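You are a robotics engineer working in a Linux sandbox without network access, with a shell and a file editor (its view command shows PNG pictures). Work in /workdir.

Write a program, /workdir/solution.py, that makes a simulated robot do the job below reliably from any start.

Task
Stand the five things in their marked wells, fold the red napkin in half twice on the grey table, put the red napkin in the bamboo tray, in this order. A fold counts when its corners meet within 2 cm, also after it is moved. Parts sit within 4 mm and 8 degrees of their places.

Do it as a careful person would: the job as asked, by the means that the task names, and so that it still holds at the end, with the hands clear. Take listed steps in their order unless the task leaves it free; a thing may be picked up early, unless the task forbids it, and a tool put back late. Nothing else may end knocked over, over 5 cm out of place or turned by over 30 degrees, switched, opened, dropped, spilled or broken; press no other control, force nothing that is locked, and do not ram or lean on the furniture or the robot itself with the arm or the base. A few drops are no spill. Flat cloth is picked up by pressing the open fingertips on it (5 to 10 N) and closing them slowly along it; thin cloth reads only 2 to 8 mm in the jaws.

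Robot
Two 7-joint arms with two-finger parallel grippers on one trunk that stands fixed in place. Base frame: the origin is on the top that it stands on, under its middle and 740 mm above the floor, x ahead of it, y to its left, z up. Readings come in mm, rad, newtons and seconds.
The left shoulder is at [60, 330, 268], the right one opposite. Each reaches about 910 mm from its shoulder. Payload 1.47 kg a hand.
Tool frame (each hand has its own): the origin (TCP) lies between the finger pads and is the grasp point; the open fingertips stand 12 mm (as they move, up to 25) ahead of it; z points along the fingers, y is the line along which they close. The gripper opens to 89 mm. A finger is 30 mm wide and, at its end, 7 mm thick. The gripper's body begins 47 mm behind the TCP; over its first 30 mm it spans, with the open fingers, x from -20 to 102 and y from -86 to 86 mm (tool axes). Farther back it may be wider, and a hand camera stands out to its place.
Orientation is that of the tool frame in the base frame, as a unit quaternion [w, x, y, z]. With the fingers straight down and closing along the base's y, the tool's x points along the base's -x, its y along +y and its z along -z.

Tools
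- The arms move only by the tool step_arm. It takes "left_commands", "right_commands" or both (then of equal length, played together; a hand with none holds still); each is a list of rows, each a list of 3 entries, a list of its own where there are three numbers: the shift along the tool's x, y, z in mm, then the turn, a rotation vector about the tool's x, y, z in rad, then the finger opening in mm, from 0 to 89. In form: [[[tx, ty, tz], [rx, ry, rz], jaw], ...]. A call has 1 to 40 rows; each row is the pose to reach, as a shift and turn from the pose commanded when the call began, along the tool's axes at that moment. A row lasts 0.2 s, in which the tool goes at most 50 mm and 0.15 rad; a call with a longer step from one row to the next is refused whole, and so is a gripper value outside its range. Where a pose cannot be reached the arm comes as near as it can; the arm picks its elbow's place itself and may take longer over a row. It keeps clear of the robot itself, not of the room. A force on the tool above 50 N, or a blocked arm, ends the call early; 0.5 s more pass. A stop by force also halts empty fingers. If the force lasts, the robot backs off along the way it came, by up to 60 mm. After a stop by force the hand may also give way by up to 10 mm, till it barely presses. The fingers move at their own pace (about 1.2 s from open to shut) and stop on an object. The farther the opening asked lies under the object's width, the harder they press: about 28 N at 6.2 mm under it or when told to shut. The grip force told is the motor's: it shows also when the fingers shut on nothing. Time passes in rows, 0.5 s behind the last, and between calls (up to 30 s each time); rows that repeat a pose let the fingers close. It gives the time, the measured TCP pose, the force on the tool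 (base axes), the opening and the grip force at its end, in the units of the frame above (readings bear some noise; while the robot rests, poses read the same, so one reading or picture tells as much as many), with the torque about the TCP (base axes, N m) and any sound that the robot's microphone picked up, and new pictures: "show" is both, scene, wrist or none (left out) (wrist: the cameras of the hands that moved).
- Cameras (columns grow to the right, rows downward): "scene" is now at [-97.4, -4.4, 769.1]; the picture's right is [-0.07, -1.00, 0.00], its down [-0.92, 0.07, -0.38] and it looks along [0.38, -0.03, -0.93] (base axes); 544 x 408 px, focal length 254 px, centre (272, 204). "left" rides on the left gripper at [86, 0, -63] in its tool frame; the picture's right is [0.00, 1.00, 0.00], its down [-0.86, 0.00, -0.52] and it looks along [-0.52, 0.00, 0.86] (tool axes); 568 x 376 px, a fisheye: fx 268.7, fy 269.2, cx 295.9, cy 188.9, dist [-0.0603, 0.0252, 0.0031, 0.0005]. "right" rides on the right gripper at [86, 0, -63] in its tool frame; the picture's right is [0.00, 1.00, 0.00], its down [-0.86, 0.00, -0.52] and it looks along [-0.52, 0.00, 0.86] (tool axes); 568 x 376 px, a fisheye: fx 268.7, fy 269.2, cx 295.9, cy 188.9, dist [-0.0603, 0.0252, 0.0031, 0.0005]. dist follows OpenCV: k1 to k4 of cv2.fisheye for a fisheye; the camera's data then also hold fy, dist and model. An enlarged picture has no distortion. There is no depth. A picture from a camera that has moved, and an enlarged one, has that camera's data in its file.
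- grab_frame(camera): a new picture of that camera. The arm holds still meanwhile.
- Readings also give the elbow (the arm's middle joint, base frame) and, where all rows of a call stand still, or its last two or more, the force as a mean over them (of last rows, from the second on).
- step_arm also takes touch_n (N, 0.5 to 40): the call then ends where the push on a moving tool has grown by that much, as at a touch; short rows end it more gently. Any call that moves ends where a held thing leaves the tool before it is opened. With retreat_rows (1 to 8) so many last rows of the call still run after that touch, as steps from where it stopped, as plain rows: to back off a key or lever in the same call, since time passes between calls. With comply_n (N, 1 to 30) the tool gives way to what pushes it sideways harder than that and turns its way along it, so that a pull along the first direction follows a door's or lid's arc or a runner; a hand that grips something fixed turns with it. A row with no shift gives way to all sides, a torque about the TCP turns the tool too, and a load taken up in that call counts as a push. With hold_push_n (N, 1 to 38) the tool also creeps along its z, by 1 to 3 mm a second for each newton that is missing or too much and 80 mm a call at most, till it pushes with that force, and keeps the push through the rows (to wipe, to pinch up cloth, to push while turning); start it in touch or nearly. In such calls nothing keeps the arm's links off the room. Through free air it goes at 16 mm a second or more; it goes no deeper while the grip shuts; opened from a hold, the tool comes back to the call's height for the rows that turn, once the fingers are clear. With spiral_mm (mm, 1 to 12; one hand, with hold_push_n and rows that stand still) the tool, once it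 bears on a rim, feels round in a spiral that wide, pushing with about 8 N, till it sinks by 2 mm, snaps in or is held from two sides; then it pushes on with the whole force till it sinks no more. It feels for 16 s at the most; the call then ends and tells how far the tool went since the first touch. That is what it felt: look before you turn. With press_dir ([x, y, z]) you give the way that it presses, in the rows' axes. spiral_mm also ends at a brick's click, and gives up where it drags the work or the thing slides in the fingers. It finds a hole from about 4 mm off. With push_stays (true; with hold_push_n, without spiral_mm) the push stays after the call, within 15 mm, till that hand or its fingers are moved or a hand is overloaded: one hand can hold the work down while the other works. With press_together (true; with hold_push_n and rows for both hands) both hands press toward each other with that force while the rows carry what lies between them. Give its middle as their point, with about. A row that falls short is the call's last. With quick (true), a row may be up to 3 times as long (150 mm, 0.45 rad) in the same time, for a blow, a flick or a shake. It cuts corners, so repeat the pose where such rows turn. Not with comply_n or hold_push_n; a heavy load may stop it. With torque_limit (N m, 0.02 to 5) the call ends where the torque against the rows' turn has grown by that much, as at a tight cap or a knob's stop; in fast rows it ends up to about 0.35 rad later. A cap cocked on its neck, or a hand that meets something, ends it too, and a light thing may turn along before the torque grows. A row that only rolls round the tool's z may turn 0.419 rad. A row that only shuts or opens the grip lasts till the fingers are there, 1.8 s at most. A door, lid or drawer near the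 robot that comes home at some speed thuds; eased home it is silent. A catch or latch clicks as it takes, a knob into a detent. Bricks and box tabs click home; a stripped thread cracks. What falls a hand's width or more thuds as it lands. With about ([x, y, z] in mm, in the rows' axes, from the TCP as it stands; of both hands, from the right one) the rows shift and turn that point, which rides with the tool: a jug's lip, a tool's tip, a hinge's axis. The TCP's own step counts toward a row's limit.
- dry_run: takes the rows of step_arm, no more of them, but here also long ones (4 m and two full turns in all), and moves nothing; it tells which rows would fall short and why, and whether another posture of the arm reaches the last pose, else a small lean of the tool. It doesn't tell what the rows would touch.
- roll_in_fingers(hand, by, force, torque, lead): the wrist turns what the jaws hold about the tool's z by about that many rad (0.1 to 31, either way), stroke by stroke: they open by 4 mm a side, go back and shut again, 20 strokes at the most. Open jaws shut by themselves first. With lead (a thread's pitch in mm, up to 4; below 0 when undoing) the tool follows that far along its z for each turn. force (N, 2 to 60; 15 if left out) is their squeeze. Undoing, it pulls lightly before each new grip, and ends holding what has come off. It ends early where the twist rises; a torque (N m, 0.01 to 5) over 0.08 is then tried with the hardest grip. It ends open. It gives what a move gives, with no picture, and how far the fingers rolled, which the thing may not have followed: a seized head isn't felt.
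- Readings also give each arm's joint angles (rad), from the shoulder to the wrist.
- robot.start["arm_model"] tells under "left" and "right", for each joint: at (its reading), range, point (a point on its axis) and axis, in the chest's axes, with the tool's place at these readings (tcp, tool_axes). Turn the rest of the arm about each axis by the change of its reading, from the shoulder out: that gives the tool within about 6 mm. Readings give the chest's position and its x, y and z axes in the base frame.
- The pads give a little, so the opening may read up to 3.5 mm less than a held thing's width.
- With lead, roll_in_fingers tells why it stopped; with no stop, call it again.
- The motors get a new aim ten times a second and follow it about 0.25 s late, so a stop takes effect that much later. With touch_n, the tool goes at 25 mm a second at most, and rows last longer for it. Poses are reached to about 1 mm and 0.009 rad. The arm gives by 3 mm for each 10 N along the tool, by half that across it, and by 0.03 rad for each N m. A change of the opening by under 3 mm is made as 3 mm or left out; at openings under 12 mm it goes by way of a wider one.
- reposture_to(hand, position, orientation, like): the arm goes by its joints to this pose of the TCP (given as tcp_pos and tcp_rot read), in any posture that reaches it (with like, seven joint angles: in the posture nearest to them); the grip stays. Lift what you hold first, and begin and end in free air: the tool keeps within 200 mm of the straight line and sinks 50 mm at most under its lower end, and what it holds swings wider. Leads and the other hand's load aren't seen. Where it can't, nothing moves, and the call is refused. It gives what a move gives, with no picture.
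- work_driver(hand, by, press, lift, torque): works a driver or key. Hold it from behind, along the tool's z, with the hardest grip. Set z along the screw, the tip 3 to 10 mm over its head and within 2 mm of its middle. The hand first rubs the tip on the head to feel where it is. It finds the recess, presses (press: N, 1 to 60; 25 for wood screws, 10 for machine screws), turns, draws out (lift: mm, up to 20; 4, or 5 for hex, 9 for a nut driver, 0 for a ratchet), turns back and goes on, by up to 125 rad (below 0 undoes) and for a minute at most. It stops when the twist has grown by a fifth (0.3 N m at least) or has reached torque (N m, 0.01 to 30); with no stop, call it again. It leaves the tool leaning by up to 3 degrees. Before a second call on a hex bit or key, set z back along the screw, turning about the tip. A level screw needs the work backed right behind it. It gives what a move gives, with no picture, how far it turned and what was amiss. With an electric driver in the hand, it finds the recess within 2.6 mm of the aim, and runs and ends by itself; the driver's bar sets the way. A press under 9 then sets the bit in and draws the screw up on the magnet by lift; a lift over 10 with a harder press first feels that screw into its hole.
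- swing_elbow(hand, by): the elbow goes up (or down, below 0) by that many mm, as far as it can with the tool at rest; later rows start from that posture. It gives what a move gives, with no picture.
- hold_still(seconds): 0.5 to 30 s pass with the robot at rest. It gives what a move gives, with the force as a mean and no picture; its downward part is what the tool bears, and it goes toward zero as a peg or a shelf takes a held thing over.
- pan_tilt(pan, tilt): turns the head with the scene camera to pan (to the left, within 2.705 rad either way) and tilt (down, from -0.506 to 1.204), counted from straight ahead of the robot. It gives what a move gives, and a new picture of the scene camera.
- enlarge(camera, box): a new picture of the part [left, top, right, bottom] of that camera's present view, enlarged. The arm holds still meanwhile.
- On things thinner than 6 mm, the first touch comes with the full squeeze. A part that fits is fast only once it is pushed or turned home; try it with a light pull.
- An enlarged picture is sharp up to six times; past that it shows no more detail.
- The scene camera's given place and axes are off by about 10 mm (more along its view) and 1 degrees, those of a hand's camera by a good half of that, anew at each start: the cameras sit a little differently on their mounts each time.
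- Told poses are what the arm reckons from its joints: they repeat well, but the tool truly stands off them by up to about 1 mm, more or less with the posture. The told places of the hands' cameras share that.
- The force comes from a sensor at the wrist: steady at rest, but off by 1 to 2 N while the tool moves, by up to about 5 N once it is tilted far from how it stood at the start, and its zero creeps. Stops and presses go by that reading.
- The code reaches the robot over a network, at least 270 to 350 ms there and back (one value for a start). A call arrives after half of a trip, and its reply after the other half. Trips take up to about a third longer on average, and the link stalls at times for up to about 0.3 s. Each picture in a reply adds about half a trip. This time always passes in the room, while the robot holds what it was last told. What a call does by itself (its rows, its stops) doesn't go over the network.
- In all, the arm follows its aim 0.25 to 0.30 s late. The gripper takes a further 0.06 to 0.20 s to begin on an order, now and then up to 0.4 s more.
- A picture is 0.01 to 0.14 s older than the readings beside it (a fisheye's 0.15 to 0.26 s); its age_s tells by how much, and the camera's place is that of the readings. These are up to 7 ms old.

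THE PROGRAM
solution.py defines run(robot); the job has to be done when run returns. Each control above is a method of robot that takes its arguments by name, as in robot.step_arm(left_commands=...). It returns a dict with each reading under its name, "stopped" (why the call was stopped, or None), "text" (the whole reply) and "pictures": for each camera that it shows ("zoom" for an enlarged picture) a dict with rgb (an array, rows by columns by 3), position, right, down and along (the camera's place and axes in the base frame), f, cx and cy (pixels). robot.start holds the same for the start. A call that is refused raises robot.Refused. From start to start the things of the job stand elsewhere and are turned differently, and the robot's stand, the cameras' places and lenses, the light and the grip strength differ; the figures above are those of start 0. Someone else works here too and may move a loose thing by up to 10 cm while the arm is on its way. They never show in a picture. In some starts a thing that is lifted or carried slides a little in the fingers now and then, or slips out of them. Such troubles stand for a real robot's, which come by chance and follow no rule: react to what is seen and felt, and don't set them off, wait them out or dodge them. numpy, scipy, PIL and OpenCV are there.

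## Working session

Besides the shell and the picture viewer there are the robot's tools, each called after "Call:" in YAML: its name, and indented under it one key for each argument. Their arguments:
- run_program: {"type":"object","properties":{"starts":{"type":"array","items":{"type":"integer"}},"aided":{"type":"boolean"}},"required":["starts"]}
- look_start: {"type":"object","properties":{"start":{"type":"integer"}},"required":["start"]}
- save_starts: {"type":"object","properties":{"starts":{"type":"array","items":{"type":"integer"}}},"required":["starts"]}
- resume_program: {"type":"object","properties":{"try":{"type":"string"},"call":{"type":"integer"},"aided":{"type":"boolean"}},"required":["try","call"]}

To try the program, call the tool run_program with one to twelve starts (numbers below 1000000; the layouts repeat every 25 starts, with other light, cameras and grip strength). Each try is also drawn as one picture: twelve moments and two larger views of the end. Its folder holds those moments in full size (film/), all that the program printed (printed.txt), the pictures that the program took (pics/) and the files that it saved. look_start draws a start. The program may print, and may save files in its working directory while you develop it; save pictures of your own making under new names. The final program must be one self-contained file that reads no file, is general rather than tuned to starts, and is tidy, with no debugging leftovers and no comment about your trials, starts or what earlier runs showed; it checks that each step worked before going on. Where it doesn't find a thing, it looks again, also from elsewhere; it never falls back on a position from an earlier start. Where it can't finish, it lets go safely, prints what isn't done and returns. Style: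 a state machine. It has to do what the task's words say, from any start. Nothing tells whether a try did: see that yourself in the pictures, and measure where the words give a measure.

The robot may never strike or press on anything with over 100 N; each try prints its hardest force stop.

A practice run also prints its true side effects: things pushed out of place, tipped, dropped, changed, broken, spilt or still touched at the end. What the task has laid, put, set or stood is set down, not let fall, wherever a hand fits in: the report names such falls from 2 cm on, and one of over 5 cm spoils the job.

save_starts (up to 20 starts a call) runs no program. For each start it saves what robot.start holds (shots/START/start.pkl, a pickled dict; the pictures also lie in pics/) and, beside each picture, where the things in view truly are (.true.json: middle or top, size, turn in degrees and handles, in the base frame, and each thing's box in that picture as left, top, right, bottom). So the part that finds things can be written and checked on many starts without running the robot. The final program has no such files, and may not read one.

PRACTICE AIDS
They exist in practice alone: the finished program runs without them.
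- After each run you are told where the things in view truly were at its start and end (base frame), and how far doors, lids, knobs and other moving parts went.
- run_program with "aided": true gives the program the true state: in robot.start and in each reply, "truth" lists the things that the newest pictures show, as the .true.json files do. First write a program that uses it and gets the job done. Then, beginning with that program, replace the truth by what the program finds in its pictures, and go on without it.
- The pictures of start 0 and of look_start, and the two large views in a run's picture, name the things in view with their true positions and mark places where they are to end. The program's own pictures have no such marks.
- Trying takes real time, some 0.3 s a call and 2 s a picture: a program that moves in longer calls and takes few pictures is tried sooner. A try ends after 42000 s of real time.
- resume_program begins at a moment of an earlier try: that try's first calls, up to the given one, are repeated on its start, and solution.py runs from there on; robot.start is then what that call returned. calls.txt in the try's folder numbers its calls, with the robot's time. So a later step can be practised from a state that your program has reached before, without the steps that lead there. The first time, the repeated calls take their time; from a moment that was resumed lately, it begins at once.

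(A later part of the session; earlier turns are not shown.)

```bash
cd /workdir && cat src/b_vision.py src/c_things.py
```

```text
# ---------------------------------------------------------------- cameras

CAMERA_PLACE = np.array([86.0, 0.0, -63.0])
CAMERA_AXES = np.array([[0, 1, 0], [-0.8555, 0, -0.5178], [-0.5178, 0, 0.8555]])
STRAIGHT_DOWN = 0.544   # the pitch at which a hand's camera looks straight down


class View:
    """A picture and its camera. fix is the camera's true shift and turn on its mount."""

    def __init__(self, picture, fix, hand=None):
        self.picture, self.hand = picture, hand
        self.rgb = np.asarray(picture["rgb"], np.float32)
        self.focal = np.array([picture["f"], picture.get("fy", picture["f"])], float)
        self.centre = np.array([picture["cx"], picture["cy"]], float) - 0.5
        self.dist = picture["dist"] if picture.get("model") == "fisheye" else None
        self.mount(fix)

    def mount(self, fix):
        told = np.array([self.picture[name] for name in ("right", "down", "along")], float)
        self.place = np.array(self.picture["position"], float) + fix[:3] @ told
        self.axes = matrix_of(fix[3:]).T @ told

    def project(self, points):
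        local = (points - self.place) @ self.axes.T
        flat = local[..., :2] / np.maximum(local[..., 2:], 1.0)
        if self.dist is not None:
            radius = np.maximum(length(flat), 1e-9)
            slant = np.arctan(radius)
            bent = slant * np.polyval([*self.dist[::-1], 1.0], slant ** 2)
            flat = flat * (bent / radius)[..., None]
        return flat * self.focal + self.centre

    def sample(self, image, points, outside=0):
        """The image's values where a two-dimensional array of points is seen."""
        return cv2.remap(image, self.project(points).astype(np.float32), None, cv2.INTER_LINEAR,
                         borderValue=(outside,) * 4)

    def open_part(self):
        """1 where the picture shows the room, 0 where it shows the hand or lies off the lens."""
        mask = np.ones(self.rgb.shape[:2], np.float32)
        if self.dist is not None:
            rows, columns = np.indices(mask.shape)
            mask[np.hypot(columns - self.centre[0], rows - self.centre[1]) > 1.04 * self.focal[0]] = 0
        if self.hand is not None:
            place, axes, opening = self.hand
            half, tip = opening / 2, finger_length(max(opening, 0.0)) + 2
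            boxes = [((-17, 17), (side * (half - 2), side * (half + wide)), ends)
                     for side in (-1, 1) for wide, ends in ((14, (-25, tip)), (38, (-60, tip - 44)))]
            for box in boxes + [((-20, 24), (-90, 90), (-70, -45))]:
                corners = np.stack(np.meshgrid(*[np.linspace(*ends, 3) for ends in box]), -1)
                pixels = self.project(corners.reshape(-1, 3) @ axes.T + place)
                cv2.fillConvexPoly(mask, cv2.convexHull(np.clip(pixels, -9e3, 9e3).astype(np.int32)), 0)
        return mask


class Plan:
    """A square grid of places in a level plane; rows run along x and columns along y."""

    def __init__(self, low, high, cell):
        self.low, self.cell = np.array(low, float), cell
        lines = [np.arange(a, b, cell) for a, b in zip(low, high)]
        self.places = np.stack(np.meshgrid(*lines, indexing="ij"), -1)

    def draw(self, view, image, z, outside=0):
        return view.sample(image, at_height(self.places, z), outside)

    def place_of(self, pixels):
        """Places of (column, row) pairs."""
        return self.low + np.asarray(pixels, float)[..., ::-1] * self.cell

    def pixel_of(self, places):
        return ((np.asarray(places, float) - self.low) / self.cell)[..., ::-1]


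def blurred(image, sigma):
    return cv2.GaussianBlur(image, (0, 0), sigma)


def trace_circle(view, image, middle, z, radius, reach, rising=False, mask=None):
    """Follows a level circle's edge, looking reach to either side of where it is expected.

    Returns its middle, its radius and the share of its round that was seen as an edge.
    rising asks for an image that grows brighter outward.
    """
    ways, middle = ring(72), np.array(middle, float)
    mask = view.open_part() if mask is None else mask
    share = 0.0
    for span in (reach, max(reach / 2.5, 1.2), 1.2):
        offsets = np.linspace(-span, span, 41)
        points = at_height(middle + ways[:, None] * (radius + offsets)[:, None], z)
        slope = np.gradient(view.sample(image, points).reshape(72, 41, -1), offsets, axis=1)
        slope = slope.mean(-1) if rising else length(slope)
        slope[:, [0, -1]] = 0
        best = slope.argmax(1)
        usable = (view.sample(mask, points).min(1) > 0.99) & (slope.max(1) > 1.5) & (best > 1) & (best < 39)
        if usable.sum() < 12:
            return middle, radius, 0.0
        design, edges = np.c_[ways, np.ones(72)][usable], offsets[best][usable]
        weights, change = np.ones(len(edges)), np.zeros(3)
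        for scale in (span, span / 2, span / 4, 0.35, 0.35):
            change = np.linalg.solve((design.T * weights) @ design + np.diag([0.05, 0.05, 2.0]),
                                     (design.T * weights) @ edges)
            weights = 1 / (1 + ((edges - design @ change) / scale) ** 2) ** 2
        middle, radius = middle + change[:2], radius + change[2]
        share = np.sum(np.abs(edges - design @ change) < 0.6) / 72
    return middle, radius, share


# ---------------------------------------------------------------- tray

TRAY_SIZE = np.array([300.0, 258.0])
TRAY_RIM = 20.0
TRAY_FLOOR = 5.0
TRAY_OPEN = np.array([[-64.0, -123.0], [144.0, 123.0]])    # the open part, from the tray's middle
WELL_TOP = 21.5
WELLS = np.array([[-112.0, y] for y in (-100.0, -54.0, -6.0, 39.0, 90.0)])
WELL_RADII = np.array([16.0, 16.0, 18.0, 13.0, 28.0])


def on_tray(tray, points):
    """Base-frame places of points given in the frame of a tray at (x, y, turn)."""
    return tray[:2] + turned(points, tray[2])


def beyond_tray(tray, places):
    """How far places lie outside the tray; below zero they lie within it."""
    return (np.abs(turned(places - tray[:2], -tray[2])) - TRAY_SIZE / 2).max(-1)


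def corners_of(low, high):
    return np.array([low, [high[0], low[1]], high, [low[0], high[1]]], float)


def find_tray(view):
    """The tray's rough (x, y, turn): a yellow rectangle of its size with no yellow round it."""
    plan = Plan((-20, -400), (680, 660), 5.0)
    red, green, blue = np.moveaxis(plan.draw(view, blurred(view.rgb, 1.0), TRAY_RIM) + 8, -1, 0)
    tint = np.log(np.sqrt(red * green) / blue)
    grey = np.median(tint[np.abs(plan.places - (250, 0)).max(-1) < 220])
    yellow = ((tint - grey > 0.22) & (green > 0.62 * red) & (green > 45)).astype(np.float32)
    offsets = Plan((-225, -225), (226, 226), 5.0).places
    best = (0.0, None)
    for turn in np.radians(np.arange(-24, 25, 3)):
        beyond = beyond_tray(np.array([0, 0, turn]), offsets)
        inner, outer = beyond < 0, (beyond > 0) & (beyond < 30)
        pattern = (inner / inner.sum() - 0.8 * outer / outer.sum()).astype(np.float32)
        score = cv2.filter2D(yellow, -1, pattern, borderType=cv2.BORDER_CONSTANT)
        if score.max() > best[0]:
            best = score.max(), np.r_[plan.places.reshape(-1, 2)[score.argmax()], turn]
    return best[1] if best[0] > 0.5 else None


def find_wells(view, tray, wanted, reach):
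    """Middles of the wanted wells, by number, that are seen within reach of where they were."""
    light = blurred(view.rgb[..., :2].mean(-1), 0.8)
    mask = view.open_part()
    middles = on_tray(tray, WELLS)
    margin = reach + 45
    plan = Plan(middles.min(0) - margin, middles.max(0) + margin, 1.0)
    flat = blurred(np.log(plan.draw(view, light, WELL_TOP) + 10), 1.5)
    clear = cv2.erode(plan.draw(view, mask, WELL_TOP), np.ones((9, 9)))
    slopes = np.array(np.gradient(flat)) * clear
    slopes *= 0.03 / np.maximum(np.hypot(*slopes), 0.03)
    offsets = Plan((-32, -32), (33, 33), 1.0).places
    rims = {}
    for i in wanted:
        band = np.exp(-0.5 * (length(offsets) - WELL_RADII[i]) ** 2)
        outward = offsets / np.maximum(length(offsets), 1)[..., None] * (band / band.sum())[..., None]
        rims[i] = sum(cv2.filter2D(slopes[k].astype(np.float32), -1, outward[..., k]) for k in (0, 1))
    shifts = Plan((-reach, -reach), (reach + 1, reach + 1), 1.0).places
    broad = {i: cv2.dilate(rim, np.ones((7, 7))) + rim for i, rim in rims.items()}
    best = (-np.inf, middles)
    for turn in np.radians(np.arange(-6, 7, 2)):
        row = middles[2] + turned(middles - middles[2], turn)
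        score = sum(cv2.remap(broad[i], plan.pixel_of(row[i] + shifts).astype(np.float32), None, 1)
                    for i in wanted) - 0.01 * abs(turn)
        if score.max() > best[0]:
            best = score.max(), row + shifts.reshape(-1, 2)[score.argmax()]
    found = {}
    for i in wanted:
        near = np.where(length(plan.places - best[1][i]) < 7, rims[i], -1)
        guess = plan.places.reshape(-1, 2)[near.argmax()]
        middle, radius, share = trace_circle(view, light, guess, WELL_TOP, WELL_RADII[i], 3.0, True, mask)
        if share > 0.5 and abs(radius / WELL_RADII[i] - 1) < 0.12:
            found[i] = middle
    return found


def word_slimness(view, tray, well):
    """Length over height of the word that is printed beside a well."""
    cells = Plan((-84, WELLS[well, 1] - 23), (-66, WELLS[well, 1] + 23), 0.4).places
    light = view.sample(view.rgb.mean(-1), at_height(on_tray(tray, cells), WELL_TOP))
    paper = cv2.morphologyEx(blurred(light, 1.0), cv2.MORPH_CLOSE, np.ones((11, 11)))
    ink = 1 - blurred(light, 1.0) / np.maximum(paper, 1)
    across, along = cells[ink > 0.45 * np.percentile(ink, 98)].T
    return np.ptp(np.percentile(along, [3, 97])) / max(np.ptp(np.percentile(across, [8, 92])), 1.0)


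def read_labels(view, tray):
    """The well for each label. Three go by their size; PEPPER is a slimmer word than SALT."""
    salt, pepper = sorted((0, 1), key=lambda well: word_slimness(view, tray, well))
    return {"SALT": salt, "PEPPER": pepper, "OIL": 2, "PICKS": 3, "WATER": 4}


def calibrate(sightings, tray, fix, known):
    """Fits the tray's place, and the camera's mount unless it is known, to the wells as seen.

    sightings lists (view, well numbers, pixels). Returns the tray, the camera's fix and
    the largest miss in mm.
    """
    def misses(values):
        found = []
        for view, numbers, pixels in sightings:
            view.mount(values[3:])
            wells = at_height(on_tray(values[:3], WELLS[numbers]), WELL_TOP)
            found.append((view.project(wells) - pixels) * (view.place[2] - WELL_TOP) / view.focal)
        return np.concatenate(found).ravel()

    guess = np.r_[tray, fix]
    spread = np.r_[100, 100, 0.1, np.array([5, 5, 8, 0.01, 0.01, 0.01]) * (0.02 if known else 1)]
    fit = least_squares(lambda values: np.r_[misses(values) / 0.5, (values - guess) / spread],
                        guess, x_scale=spread)
    return fit.x[:3], fit.x[3:], np.abs(misses(fit.x)).max()


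# ---------------------------------------------------------------- the five things

@dataclass(frozen=True)
class Kind:
    """A thing's shape, its look and where it is gripped."""
    name: str
    label: str      # of its well
    radius: float   # where it is gripped
    height: float
    top: float      # radius of its top
    shade: tuple    # its side against the table: log brightness, log red/green, log blue/green
    grip: float     # height of the TCP on it
    reach: float    # how far the TCP stands short of its axis

    @property
    def opening(self):
        return 2 * self.radius + 18


KINDS = (Kind("toothpick case", "PICKS", 12, 72, 12.3, (-0.75, -0.18, 0.16), 66, 13),
         Kind("water cup", "WATER", 28.5, 72, 29.2, (-0.5, 0.0, 0.0), 74, 11),
         Kind("oil cruet", "OIL", 17, 76, 12.4, (-0.75, -0.13, -0.38), 54, 13),
         Kind("pepper shaker", "PEPPER", 15, 63, 14.2, (-1.05, 0.0, 0.0), 58, 14),
         Kind("salt shaker", "SALT", 15, 63, 14.2, (-0.1, 0.04, -0.07), 58, 14))
GRIP_PITCH = 0.8
PLACING_HEADING = 2.07  # from the tray's x axis; leaves the fingers room among the wells
CARRY_HEIGHT = 95.0     # of a carried thing's foot
LEAST_SCORE = 0.15


def shades_of(view):
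    """Log brightness, log red/green and log blue/green of each pixel, against the table's grey."""
    red, green, blue = np.moveaxis(np.log(blurred(view.rgb, 0.7) + 5), -1, 0)
    shades = np.stack([(red + green + blue) / 3, red - green, blue - green], -1)
    table = Plan((120, -420), (480, 80), 8.0)
    samples = table.draw(view, shades, 0)[table.draw(view, view.open_part(), 0) > 0.99]
    unred = samples[:, 1] < np.percentile(samples[:, 1], 10) + 0.25
    return shades - np.median(samples[unred], axis=0)


def ring_evidence(image, seen, radius):
    """For each cell of a plan, how fully edges run round it at that many cells."""
    along_x, along_y = np.gradient(blurred(image, 0.7), axis=(0, 1))
    xx, yy, xy = [(a * b).sum(-1) for a, b in ((along_x,) * 2, (along_y,) * 2, (along_x, along_y))]
    weight = seen / (xx + yy + 0.05 ** 2)
    offsets = Plan((-int(radius) - 3,) * 2, (int(radius) + 4,) * 2, 1.0).places
    band = np.exp(-0.5 * ((length(offsets) - radius) / 0.7) ** 2)
    twice = 2 * np.arctan2(offsets[..., 1], offsets[..., 0])
    return (cv2.filter2D((xx - yy) * weight, -1, band * np.cos(twice))
            + cv2.filter2D(2 * xy * weight, -1, band * np.sin(twice))) / band.sum()


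def standing_scores(views, kinds, plan, floor=0.0):
    """How well each kind's top edge and side shade fit at each place of the plan."""
    scores = {kind: np.full(plan.places.shape[:2], 0.3 * np.log(0.1)) for kind in kinds}
    counts = {kind: np.full(plan.places.shape[:2], 0.3) for kind in kinds}
    for view in views:
        shades, mask = shades_of(view), view.open_part()
        sides = [plan.draw(view, shades, floor + z) for z in (22, 30, 38)]
        for kind in kinds:
            top = floor + kind.height
            seen = cv2.erode(plan.draw(view, mask, top), np.ones((5, 5)))
            edge = ring_evidence(plan.draw(view, shades, top), seen, kind.top / plan.cell)
            match = np.mean([1 / (1 + (((side - kind.shade) / (0.4, 0.13, 0.15)) ** 2).sum(-1))
                             for side in sides], axis=0)
            fit = blurred(edge * (0.2 + 0.8 * match), 0.6)
            scores[kind] += seen * np.log(np.maximum(fit, 0.02))
            counts[kind] += seen
    return {kind: np.exp(scores[kind] / counts[kind]) for kind in kinds}


def find_things(views, kinds, plan, free):
    """Places of those of the kinds that stand on the plan's free cells, no two in one spot."""
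    choices = []
    for kind, score in standing_scores(views, kinds, plan).items():
        score *= free
        peaks = [(LEAST_SCORE, kind, None)]
        while len(peaks) < 4 and score.max() > LEAST_SCORE:
            place = plan.places.reshape(-1, 2)[score.argmax()]
            peaks.append((score.max(), kind, place))
            score[length(plan.places - place) < 22] = 0
        choices.append(peaks)

    def worth(choice):
        standing = [(kind, place) for _, kind, place in choice if place is not None]
        apart = all(length(p - q) > a.radius + b.radius - 4 for (a, p), (b, q) in combinations(standing, 2))
        return apart * sum(score for score, _, _ in choice)

    return {kind: place for _, kind, place in max(product(*choices), key=worth) if place is not None}


def trace_top(view, kind, place, floor, reach, mask=None):
    """The middle of a thing's top, if its round edge shows within reach of the place."""
    shades, z = blurred(np.log(view.rgb + 10), 0.6), floor + kind.height
    mask = view.open_part() if mask is None else mask
    plan = Plan(place - reach - kind.top - 6, place + reach + kind.top + 6, 1.0)
    evidence = ring_evidence(2 * plan.draw(view, shades, z), plan.draw(view, mask, z), kind.top)
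    guess = plan.places.reshape(-1, 2)[np.argmax(evidence * (length(plan.places - place) < reach))]
    middle, radius, share = trace_circle(view, 60 * shades, guess, z, kind.top, 3.0, mask=mask)
    return middle if share > 0.55 and abs(radius / kind.top - 1) < 0.17 else None


def grip_pose(kind, place, floor, heading):
    """The hand's pose that grips a thing whose foot is at that place and height."""
    return pose_of(place - kind.reach * unit(heading), floor + kind.grip, heading, GRIP_PITCH)


def clearance(pose, opening, others):
    """The least room between the hand and the other things, given as (kind, place, floor)."""
    points = hand_points(opening) @ axes_of(pose).T + pose[:3]
    room = [np.hypot(np.maximum(length(points[:, :2] - place) - kind.radius, 0),
                     np.maximum(points[:, 2] - floor - kind.height, 0)).min()
            for kind, place, floor in others]
    return min(room, default=np.inf)


def approach_pose(grip):
    """From here the hand's camera sees the thing that it is about to grip."""
    return raised(shifted(grip, -25 * unit(grip[3])), 68)


def carry_poses(kind, grip, well, heading):
    """From the grip up, round the robot's trunk, to where the well shows beyond the thing."""
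    behind = well - (2.3 * kind.top + 30) * unit(heading)
    return [raised(grip, CARRY_HEIGHT), grip_pose(kind, (max(grip[0], 310), -50), CARRY_HEIGHT, heading),
            grip_pose(kind, behind, CARRY_HEIGHT, heading)]


def ways_to_grip(arm, kind, places, well, placing_heading):
    """Grips by which the thing can be taken to its well, the best first, as (hold, heading)."""
    others = [(other, at, 0.0) for other, at in places.items() if other is not kind]
    rated = []
    for slant, shy in product(np.radians(np.arange(-176, 177, 8)), (0, 4)):
        hold, heading = replace(kind, reach=kind.reach + shy), angle_of(places[kind] - arm.foot) + slant
        grip = grip_pose(hold, places[kind], 0.0, heading)
        room = clearance(grip, kind.opening, others)
        if room > 3 and arm.foot_room(grip, kind.opening) > FOOT_ROOM:
            rated.append((min(room, 20) - 3 * abs(slant - 1.6) - 3 * shy, hold, heading, grip))
    for _, hold, heading, grip in sorted(rated, key=lambda way: -way[0]):
        stops = [approach_pose(grip), grip, *carry_poses(hold, grip, well, placing_heading)]
        joints = arm.posture(stops[0])
        poses = [pose for a, b in zip(stops, stops[1:]) for pose in steps_between(a, b, 60, 0.3)]
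        if joints is not None and arm.follow(joints, poses) is not None:
            yield hold, heading
```

```bash
cd /workdir && cat src/a_motion.py
```

```text
from collections import Counter
from dataclasses import dataclass, replace
from functools import lru_cache
from itertools import combinations, islice, permutations, product

import cv2
import numpy as np
from scipy.optimize import least_squares
from scipy.spatial.transform import Rotation

PI = np.pi
HANDS = ("left", "right")
UP = np.array([0.0, 0.0, 1.0])

# Lengths are in mm and angles in rad, in the base frame. A hand's pose is the array
# [x, y, z, heading, pitch, roll]: heading is the way its camera side faces. A positive pitch
# swings the fingers from straight down toward that way, a positive roll to the left of it.

WALL_X = -115.0         # no part of an arm's axis goes farther back than this
FOOT_ROOM = 74.0        # the hand stays this far from the axis of an arm's foot
FINGERTIP = 23.5        # nearly shut fingertips stand this far ahead of the TCP
GIVE = 0.3              # of an arm along its tool, for each newton
HOVER = 170.0           # at this height a hand is clear of all that stands on the table
LEFT_PARK = np.array([0, -0.1, -0.8, 2.0, 0, 1.3, -2.0])    # joint angles, clear of the tray


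class Trouble(Exception):
    """A step did not work out."""


# ---------------------------------------------------------------- geometry

def unit(angle):
    return np.array([np.cos(angle), np.sin(angle)])


def angle_of(vector):
    return float(np.arctan2(vector[1], vector[0]))


def wrap(angle):
    return (angle + PI) % (2 * PI) - PI


def length(vector):
    return np.linalg.norm(vector, axis=-1)


def turned(points, angle):
    """Plane points turned about the origin."""
    c, s = np.cos(angle), np.sin(angle)
    return np.asarray(points) @ np.array([[c, s], [-s, c]])


def at_height(points, z):
    points = np.asarray(points, float)
    return np.concatenate([points, np.zeros(points.shape[:-1] + (1,)) + z], axis=-1)


def ring(count):
    return unit(np.arange(count) * 2 * PI / count).T


def matrix_of(rotvec):
    return cv2.Rodrigues(np.asarray(rotvec, float))[0]


def rotvec_of(matrix):
    return Rotation.from_matrix(matrix).as_rotvec()


def pose_of(xy, z, heading, pitch=0.0, roll=0.0):
    return np.array([xy[0], xy[1], z, heading, pitch, roll], float)


def axes_of(pose):
    """The tool's axes as the columns of a matrix."""
    (c, s), (cp, sp), (cr, sr) = unit(pose[3:]).T
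    pitched = np.array([[cp * c, s, sp * c], [cp * s, -c, sp * s], [sp, 0.0, -cp]])
    return pitched @ [[1, 0, 0], [0, cr, -sr], [0, sr, cr]]


def raised(pose, by):
    return pose + [0, 0, by, 0, 0, 0]


def hovering(pose):
    return raised(pose, max(0.0, HOVER - pose[2]))


def shifted(pose, by):
    return pose + [by[0], by[1], 0, 0, 0, 0]


def steps_between(start, goal, stride, turn=0.14):
    """Poses from after start up to goal, at most stride and turn apart."""
    change = goal - start
    count = int(np.ceil(max(length(change[:3]) / stride, length(change[3:]) / turn, 1)))
    return [start + change * (i + 1) / count for i in range(count)]


def finger_length(opening):
    """How far the fingertips stand ahead of the TCP."""
    return FINGERTIP - 11.5 * (opening / 89) ** 2.6


@lru_cache
def hand_points(opening):
    """Points all over the fingers, knuckles and the body's near end, in the tool frame."""
    half = opening / 2
    parts = [((-15, 15), (half, half + 8), (6, FINGERTIP)),
             ((-15, 15), (half, half + 13), (-20, 5)),
             ((-15, 15), (half, half + 20), (-33, -20)),
             ((-15, 15), (half, half + 32), (-47, -34)),
             ((-20, 20), (0, max(half + 42, 60)), (-77, -47)),
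             ((-42, 42), (0, 55), (-140, -80))]
    points = []
    for part in parts:
        lines = [np.linspace(a, b, int(np.ceil((b - a) / 11)) + 1) for a, b in part]
        points.append(np.stack(np.meshgrid(*lines), -1).reshape(-1, 3))
    points = np.vstack(points)
    return np.vstack([points, points * [1, -1, 1]])


def paced(starts, goals, stride):
    """Straight tracks of equal length that bring each hand through its goals, all in step."""
    tracks = {hand: [starts[hand]] for hand in goals}
    for stage in zip(*goals.values()):
        count = max(len(steps_between(track[-1], goal, stride)) for track, goal in zip(tracks.values(), stage))
        for track, goal in zip(tracks.values(), stage):
            track += list(np.linspace(track[-1], goal, count + 1)[1:])
    return {hand: track[1:] for hand, track in tracks.items()}


# ---------------------------------------------------------------- arms

HAND_BALLS = np.array([[0, 0, 0, 25], [0, 28, -55, 32], [0, -28, -55, 32], [70, 0, -65, 36],
                       [0, 0, -110, 48], [0, 0, -180, 48]])     # middle and radius, in the tool frame


def room_between(one, other):
    """The least room between two sets of balls."""
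    return (length(one[:, None, :3] - other[:, :3]) - one[:, 3:] - other[:, 3]).min()


class Arm:
    """Kinematics of one arm, to foresee where its joints and its elbow will go."""

    def __init__(self, model, chest):
        self.zero = np.array(model["at"])
        self.low, self.high = np.array(model["range"]).T
        self.points = np.array(model["point"]) + chest
        self.axes = np.array(model["axis"]) / length(model["axis"])[:, None]
        self.tcp = np.array(model["tcp"]) + chest
        self.tool = np.array(model["tool_axes"]).T
        self.foot = self.points[0, :2]

    def forward(self, joints):
        """The TCP, the tool's axes, and a point and the direction of each joint's axis."""
        turn, shift = np.eye(3), np.zeros(3)
        points, axes = np.empty((7, 3)), np.empty((7, 3))
        for i in range(7):
            points[i], axes[i] = turn @ self.points[i] + shift, turn @ self.axes[i]
            step = matrix_of(axes[i] * (joints[i] - self.zero[i]))
            turn, shift = step @ turn, step @ (shift - points[i]) + points[i]
        return turn @ self.tcp + shift, turn @ self.tool, points, axes

    def solve(self, pose, joints, free=np.ones(7), rounds=10):
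        """Joint angles for the pose by least change of the free joints, or None."""
        want, usable = axes_of(pose), free
        for _ in range(rounds):
            tcp, tool, points, axes = self.forward(joints)
            error = np.r_[(pose[:3] - tcp) / 300, cv2.Rodrigues(want @ tool.T)[0].ravel()]
            if np.abs(error).max() < 2e-3:
                return joints
            jacobian = np.vstack([np.cross(axes, tcp - points).T / 300, axes.T]) * usable
            change = jacobian.T @ np.linalg.solve(jacobian @ jacobian.T + 1e-4 * np.eye(6), error)
            wanted = joints + change / max(1.0, 2 * np.abs(change).max())
            joints = np.clip(wanted, self.low + 0.05, self.high - 0.05)
            usable = usable * (joints == wanted)
        return None

    def is_sound(self, joints):
        """Whether there is such a posture and its elbow is off the wall."""
        return joints is not None and self.forward(joints)[2][2:5, 0].min() > WALL_X

    def posture(self, pose):
        """Joint angles for the pose with the elbow as straight up as it can be, or None."""
        wrist = pose[:3] - 247 * axes_of(pose)[:, 2]
        bearing, side = angle_of(wrist[:2] - self.foot), np.sign(self.axes[0, 2])
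        seed = np.array([side * bearing, 0, 0, 2.0, 0, 1.1, side * wrap(bearing - pose[3])])
        joints = self.solve(pose, seed, np.array([1, 1, 0, 1, 1, 1, 1]), 30)
        joints = self.solve(pose, seed, rounds=30) if joints is None else joints
        return joints if self.is_sound(joints) else None

    def follow(self, joints, poses):
        """Joint angles after the poses are followed in turn; None if that is unsound."""
        for pose in poses:
            joints = self.solve(pose, joints)
            if not self.is_sound(joints):
                return None
        return joints

    def meets_wall(self, joints, poses):
        """Whether following the poses would swing the elbow back toward the wall."""
        limit = min(WALL_X - 20, self.forward(joints)[2][2:5, 0].min() - 5)
        for pose in poses:
            joints = self.solve(pose, joints)
            if joints is None or self.forward(joints)[2][2:5, 0].min() < limit:
                return joints is not None
        return False

    def foot_room(self, pose, opening):
        """How near the hand comes to the axis of its own arm's foot."""
        return length((hand_points(opening) @ axes_of(pose).T + pose[:3])[:, :2] - self.foot).min()

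    def balls(self, joints):
        """Balls that fill the arm and its hand, as rows of middle and radius."""
        tcp, tool, points, _ = self.forward(joints)
        links = [np.linspace(points[a], points[b], 6) for a, b in ((1, 3), (3, 5))]
        column = np.linspace(at_height(self.foot, 0), points[1], 5)
        return np.vstack([np.c_[np.vstack([column, *links]), np.full(17, 48)],
                          np.c_[HAND_BALLS[:, :3] @ tool.T + tcp, HAND_BALLS[:, 3]]])

    def elbow_lean(self, joints):
        """How far the elbow stands beside the upright plane through shoulder and wrist."""
        points = self.forward(joints)[2][:, :2] - self.foot
        return abs(turned(points[3], -angle_of(points[4]))[1])


class Rig:
    """The robot's controls in terms of poses in the base frame."""

    def __init__(self, robot):
        self.robot = robot
        self.reading = robot.start
        chest = np.array(robot.start["chest position"])
        self.arms = {hand: Arm(robot.start["arm_model"][hand], chest) for hand in HANDS}
        self.jaw = {hand: min(89.0, self.gap(hand)) for hand in HANDS}
        self.aim = {hand: self.measured(hand) for hand in HANDS}
        self.fix = {camera: np.zeros(6) for camera in HANDS + ("scene",)}

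    def gap(self, hand):
        return float(self.reading[hand + "_finger_gap"])

    def force(self, hand):
        return np.array(self.reading[hand + "_force"], float)

    def joints(self, hand):
        return np.array(self.reading[hand + "_joint angles"], float)

    def measured(self, hand):
        w, x, y, z = self.reading[hand + "_tcp_rot"]
        return (np.array(self.reading[hand + "_tcp_pos"], float),
                Rotation.from_quat([x, y, z, w]).as_matrix())

    def pose(self, hand):
        """The pose last commanded."""
        place, axes = self.aim[hand]
        return np.r_[place, angle_of(axes[:, 0]), np.arcsin(axes[2, 0]), np.arctan2(-axes[2, 1], -axes[2, 2])]

    def rows(self, hand, poses, jaws):
        place, axes = self.aim[hand]
        return [[(axes.T @ (pose[:3] - place)).tolist(),
                 rotvec_of(axes.T @ axes_of(pose)).tolist(), float(jaw)]
                for pose, jaw in zip(poses, jaws)]

    def play(self, tracks, jaws=None, **options):
        """Plays a list of poses for each hand, together. Returns why it stopped, or None.

        jaws gives a hand one opening, or one for each pose.
        """
        if any(self.arms[hand].meets_wall(self.joints(hand), poses) for hand, poses in tracks.items()):
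            return "an elbow would meet the wall"
        count = max(len(poses) for poses in tracks.values())
        jaws = {hand: np.zeros(count) + (jaws or {}).get(hand, self.jaw[hand]) for hand in tracks}
        first = 0
        while first < count:
            last = min(count, first + 40)
            while max(abs(poses[last - 1][3] - poses[first][3]) for poses in tracks.values()) > 2.7:
                last -= 1
            commands = {hand + "_commands": self.rows(hand, poses[first:last], jaws[hand][first:last])
                        for hand, poses in tracks.items()}
            self.reading = self.robot.step_arm(**commands, **options)
            stopped = self.reading["stopped"]
            for hand, poses in tracks.items():
                self.jaw[hand] = float(jaws[hand][last - 1])
                self.aim[hand] = poses[last - 1][:3].copy(), axes_of(poses[last - 1])
                if "hold_push_n" in options and not stopped:
                    self.aim[hand][0][2] = self.measured(hand)[0][2] - GIVE * self.force(hand)[2]
                elif stopped or self.lag(hand) > 6:
                    self.aim[hand] = self.measured(hand)
            if stopped:
                return stopped
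            first = last
        return None

    def lag(self, hand):
        return float(length(self.measured(hand)[0] - self.aim[hand][0]))

    def lines(self, goals, stride=45.0):
        """Tracks in straight lines through each hand's goals, turning the short way to the first."""
        starts = {hand: self.pose(hand) for hand in goals}
        for hand, start in starts.items():
            start[3] = goals[hand][0][3] + wrap(start[3] - goals[hand][0][3])
        return paced(starts, goals, stride)

    def move(self, goals, stride=45.0, jaw=None):
        """Moves the hands in straight lines through their goals, and checks that they arrive."""
        stopped = self.play(self.lines(goals, stride), None if jaw is None else dict.fromkeys(goals, jaw))
        if stopped or any(length(self.measured(hand)[0] - poses[-1][:3]) > 6 for hand, poses in goals.items()):
            raise Trouble(stopped or "a hand fell short of its goal")

    def feel(self, goals, stride, force):
        """Moves the hands slowly toward their goals. Returns whether they met something."""
        return bool(self.play(self.lines(goals, stride), touch_n=force))

    def set_jaws(self, hands, opening):
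        self.play({hand: [self.pose(hand)] for hand in hands}, dict.fromkeys(hands, opening))

    def reaches(self, goals):
        """Whether the robot itself finds each hand's goals in reach, taken in turn."""
        commands = {hand + "_commands": self.rows(hand, poses, [self.jaw[hand]] * len(poses))
                    for hand, poses in goals.items()}
        return "short" not in self.robot.dry_run(**commands)["text"]

    def room_along(self, goals, obstacles):
        """The least room between the arms while the hands go through their goals.

        It is below zero where an arm cannot follow, or meets one of the balls given as obstacles.
        """
        tracks = paced({hand: poses[0] for hand, poses in goals.items()}, goals, 70)
        joints = {hand: self.arms[hand].posture(poses[0]) for hand, poses in goals.items()}
        room = np.inf
        for stage in zip(*tracks.values()):
            for hand, pose in zip(tracks, stage):
                if joints[hand] is not None:
                    joints[hand] = self.arms[hand].follow(joints[hand], [pose])
                if joints[hand] is None:
                    return -np.inf
            arms = [self.arms[hand].balls(joints[hand]) for hand in joints]
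            room = min([room] + [room_between(*pair) for pair in combinations(arms, 2)])
            if room < 0 or room_between(np.vstack(arms), obstacles) < 0:
                return -np.inf
        return room

    def repose(self, hand, joints):
        """Brings an arm into a posture by its joints, through free air."""
        place, axes = self.arms[hand].forward(joints)[:2]
        x, y, z, w = Rotation.from_matrix(axes).as_quat()
        try:
            self.reading = self.robot.reposture_to(hand=hand, position=place.tolist(),
                                                   orientation=[w, x, y, z], like=joints.tolist())
        except self.robot.Refused as refusal:
            raise Trouble(f"the {hand} arm cannot change its posture: {refusal}")
        self.aim[hand] = place, axes
        if self.reading["stopped"] or self.lag(hand) > 6:
            self.aim[hand] = self.measured(hand)
            raise Trouble(f"the {hand} arm did not arrive")

    def park_left(self):
        if np.abs(self.joints("left") - LEFT_PARK).max() > 0.3:
            self.repose("left", LEFT_PARK)

    def route(self, hand, goal):
        """A straight way to the goal that keeps the arm sound and its elbow up, or None."""
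        arm, poses = self.arms[hand], self.lines({hand: [goal]})[hand]
        joints = arm.follow(self.joints(hand), poses)
        return poses if joints is not None and arm.elbow_lean(joints) < 90 else None

    def travel(self, hand, goal, jaw=None):
        """Takes an empty hand to a pose in free air: straight if it can, else by its joints."""
        poses = self.route(hand, goal)
        if poses is None or self.play({hand: poses}, None if jaw is None else {hand: jaw}) \
                or length(self.measured(hand)[0] - goal[:3]) > 6:
            joints = self.arms[hand].posture(goal)
            if joints is None:
                raise Trouble(f"the {hand} hand cannot reach its goal")
            self.repose(hand, joints)
            if jaw is not None and abs(jaw - self.gap(hand)) > 2:
                self.set_jaws([hand], jaw)

    def look(self, camera, around=None):
        """A new picture at rest: the whole view, or enlarged so that it just holds the points."""
        self.reading = self.robot.hold_still(seconds=0.5)
        if around is None:
            picture = self.robot.grab_frame(camera=camera)["pictures"][camera]
        else:
            whole = self.foreseen(camera)
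            pixels = whole.project(np.asarray(around, float))
            size = np.array(whole.rgb.shape[1::-1])
            box = np.r_[np.clip(pixels.min(0), 0, size - 20), np.clip(pixels.max(0) + 1, 20, size)]
            picture = self.robot.enlarge(camera=camera, box=[int(v) for v in box])["pictures"]["zoom"]
        return View(picture, self.fix[camera], self.hand_of(camera))

    def hand_of(self, camera):
        return (*self.measured(camera), self.gap(camera)) if camera in HANDS else None

    def foreseen(self, camera):
        """The camera's view from where it is now, with the picture taken at the start."""
        picture = dict(self.robot.start["pictures"][camera])
        if camera in HANDS:
            place, axes = self.measured(camera)
            picture["position"] = place + axes @ CAMERA_PLACE
            picture["right"], picture["down"], picture["along"] = CAMERA_AXES @ axes.T
        return View(picture, self.fix[camera])
```

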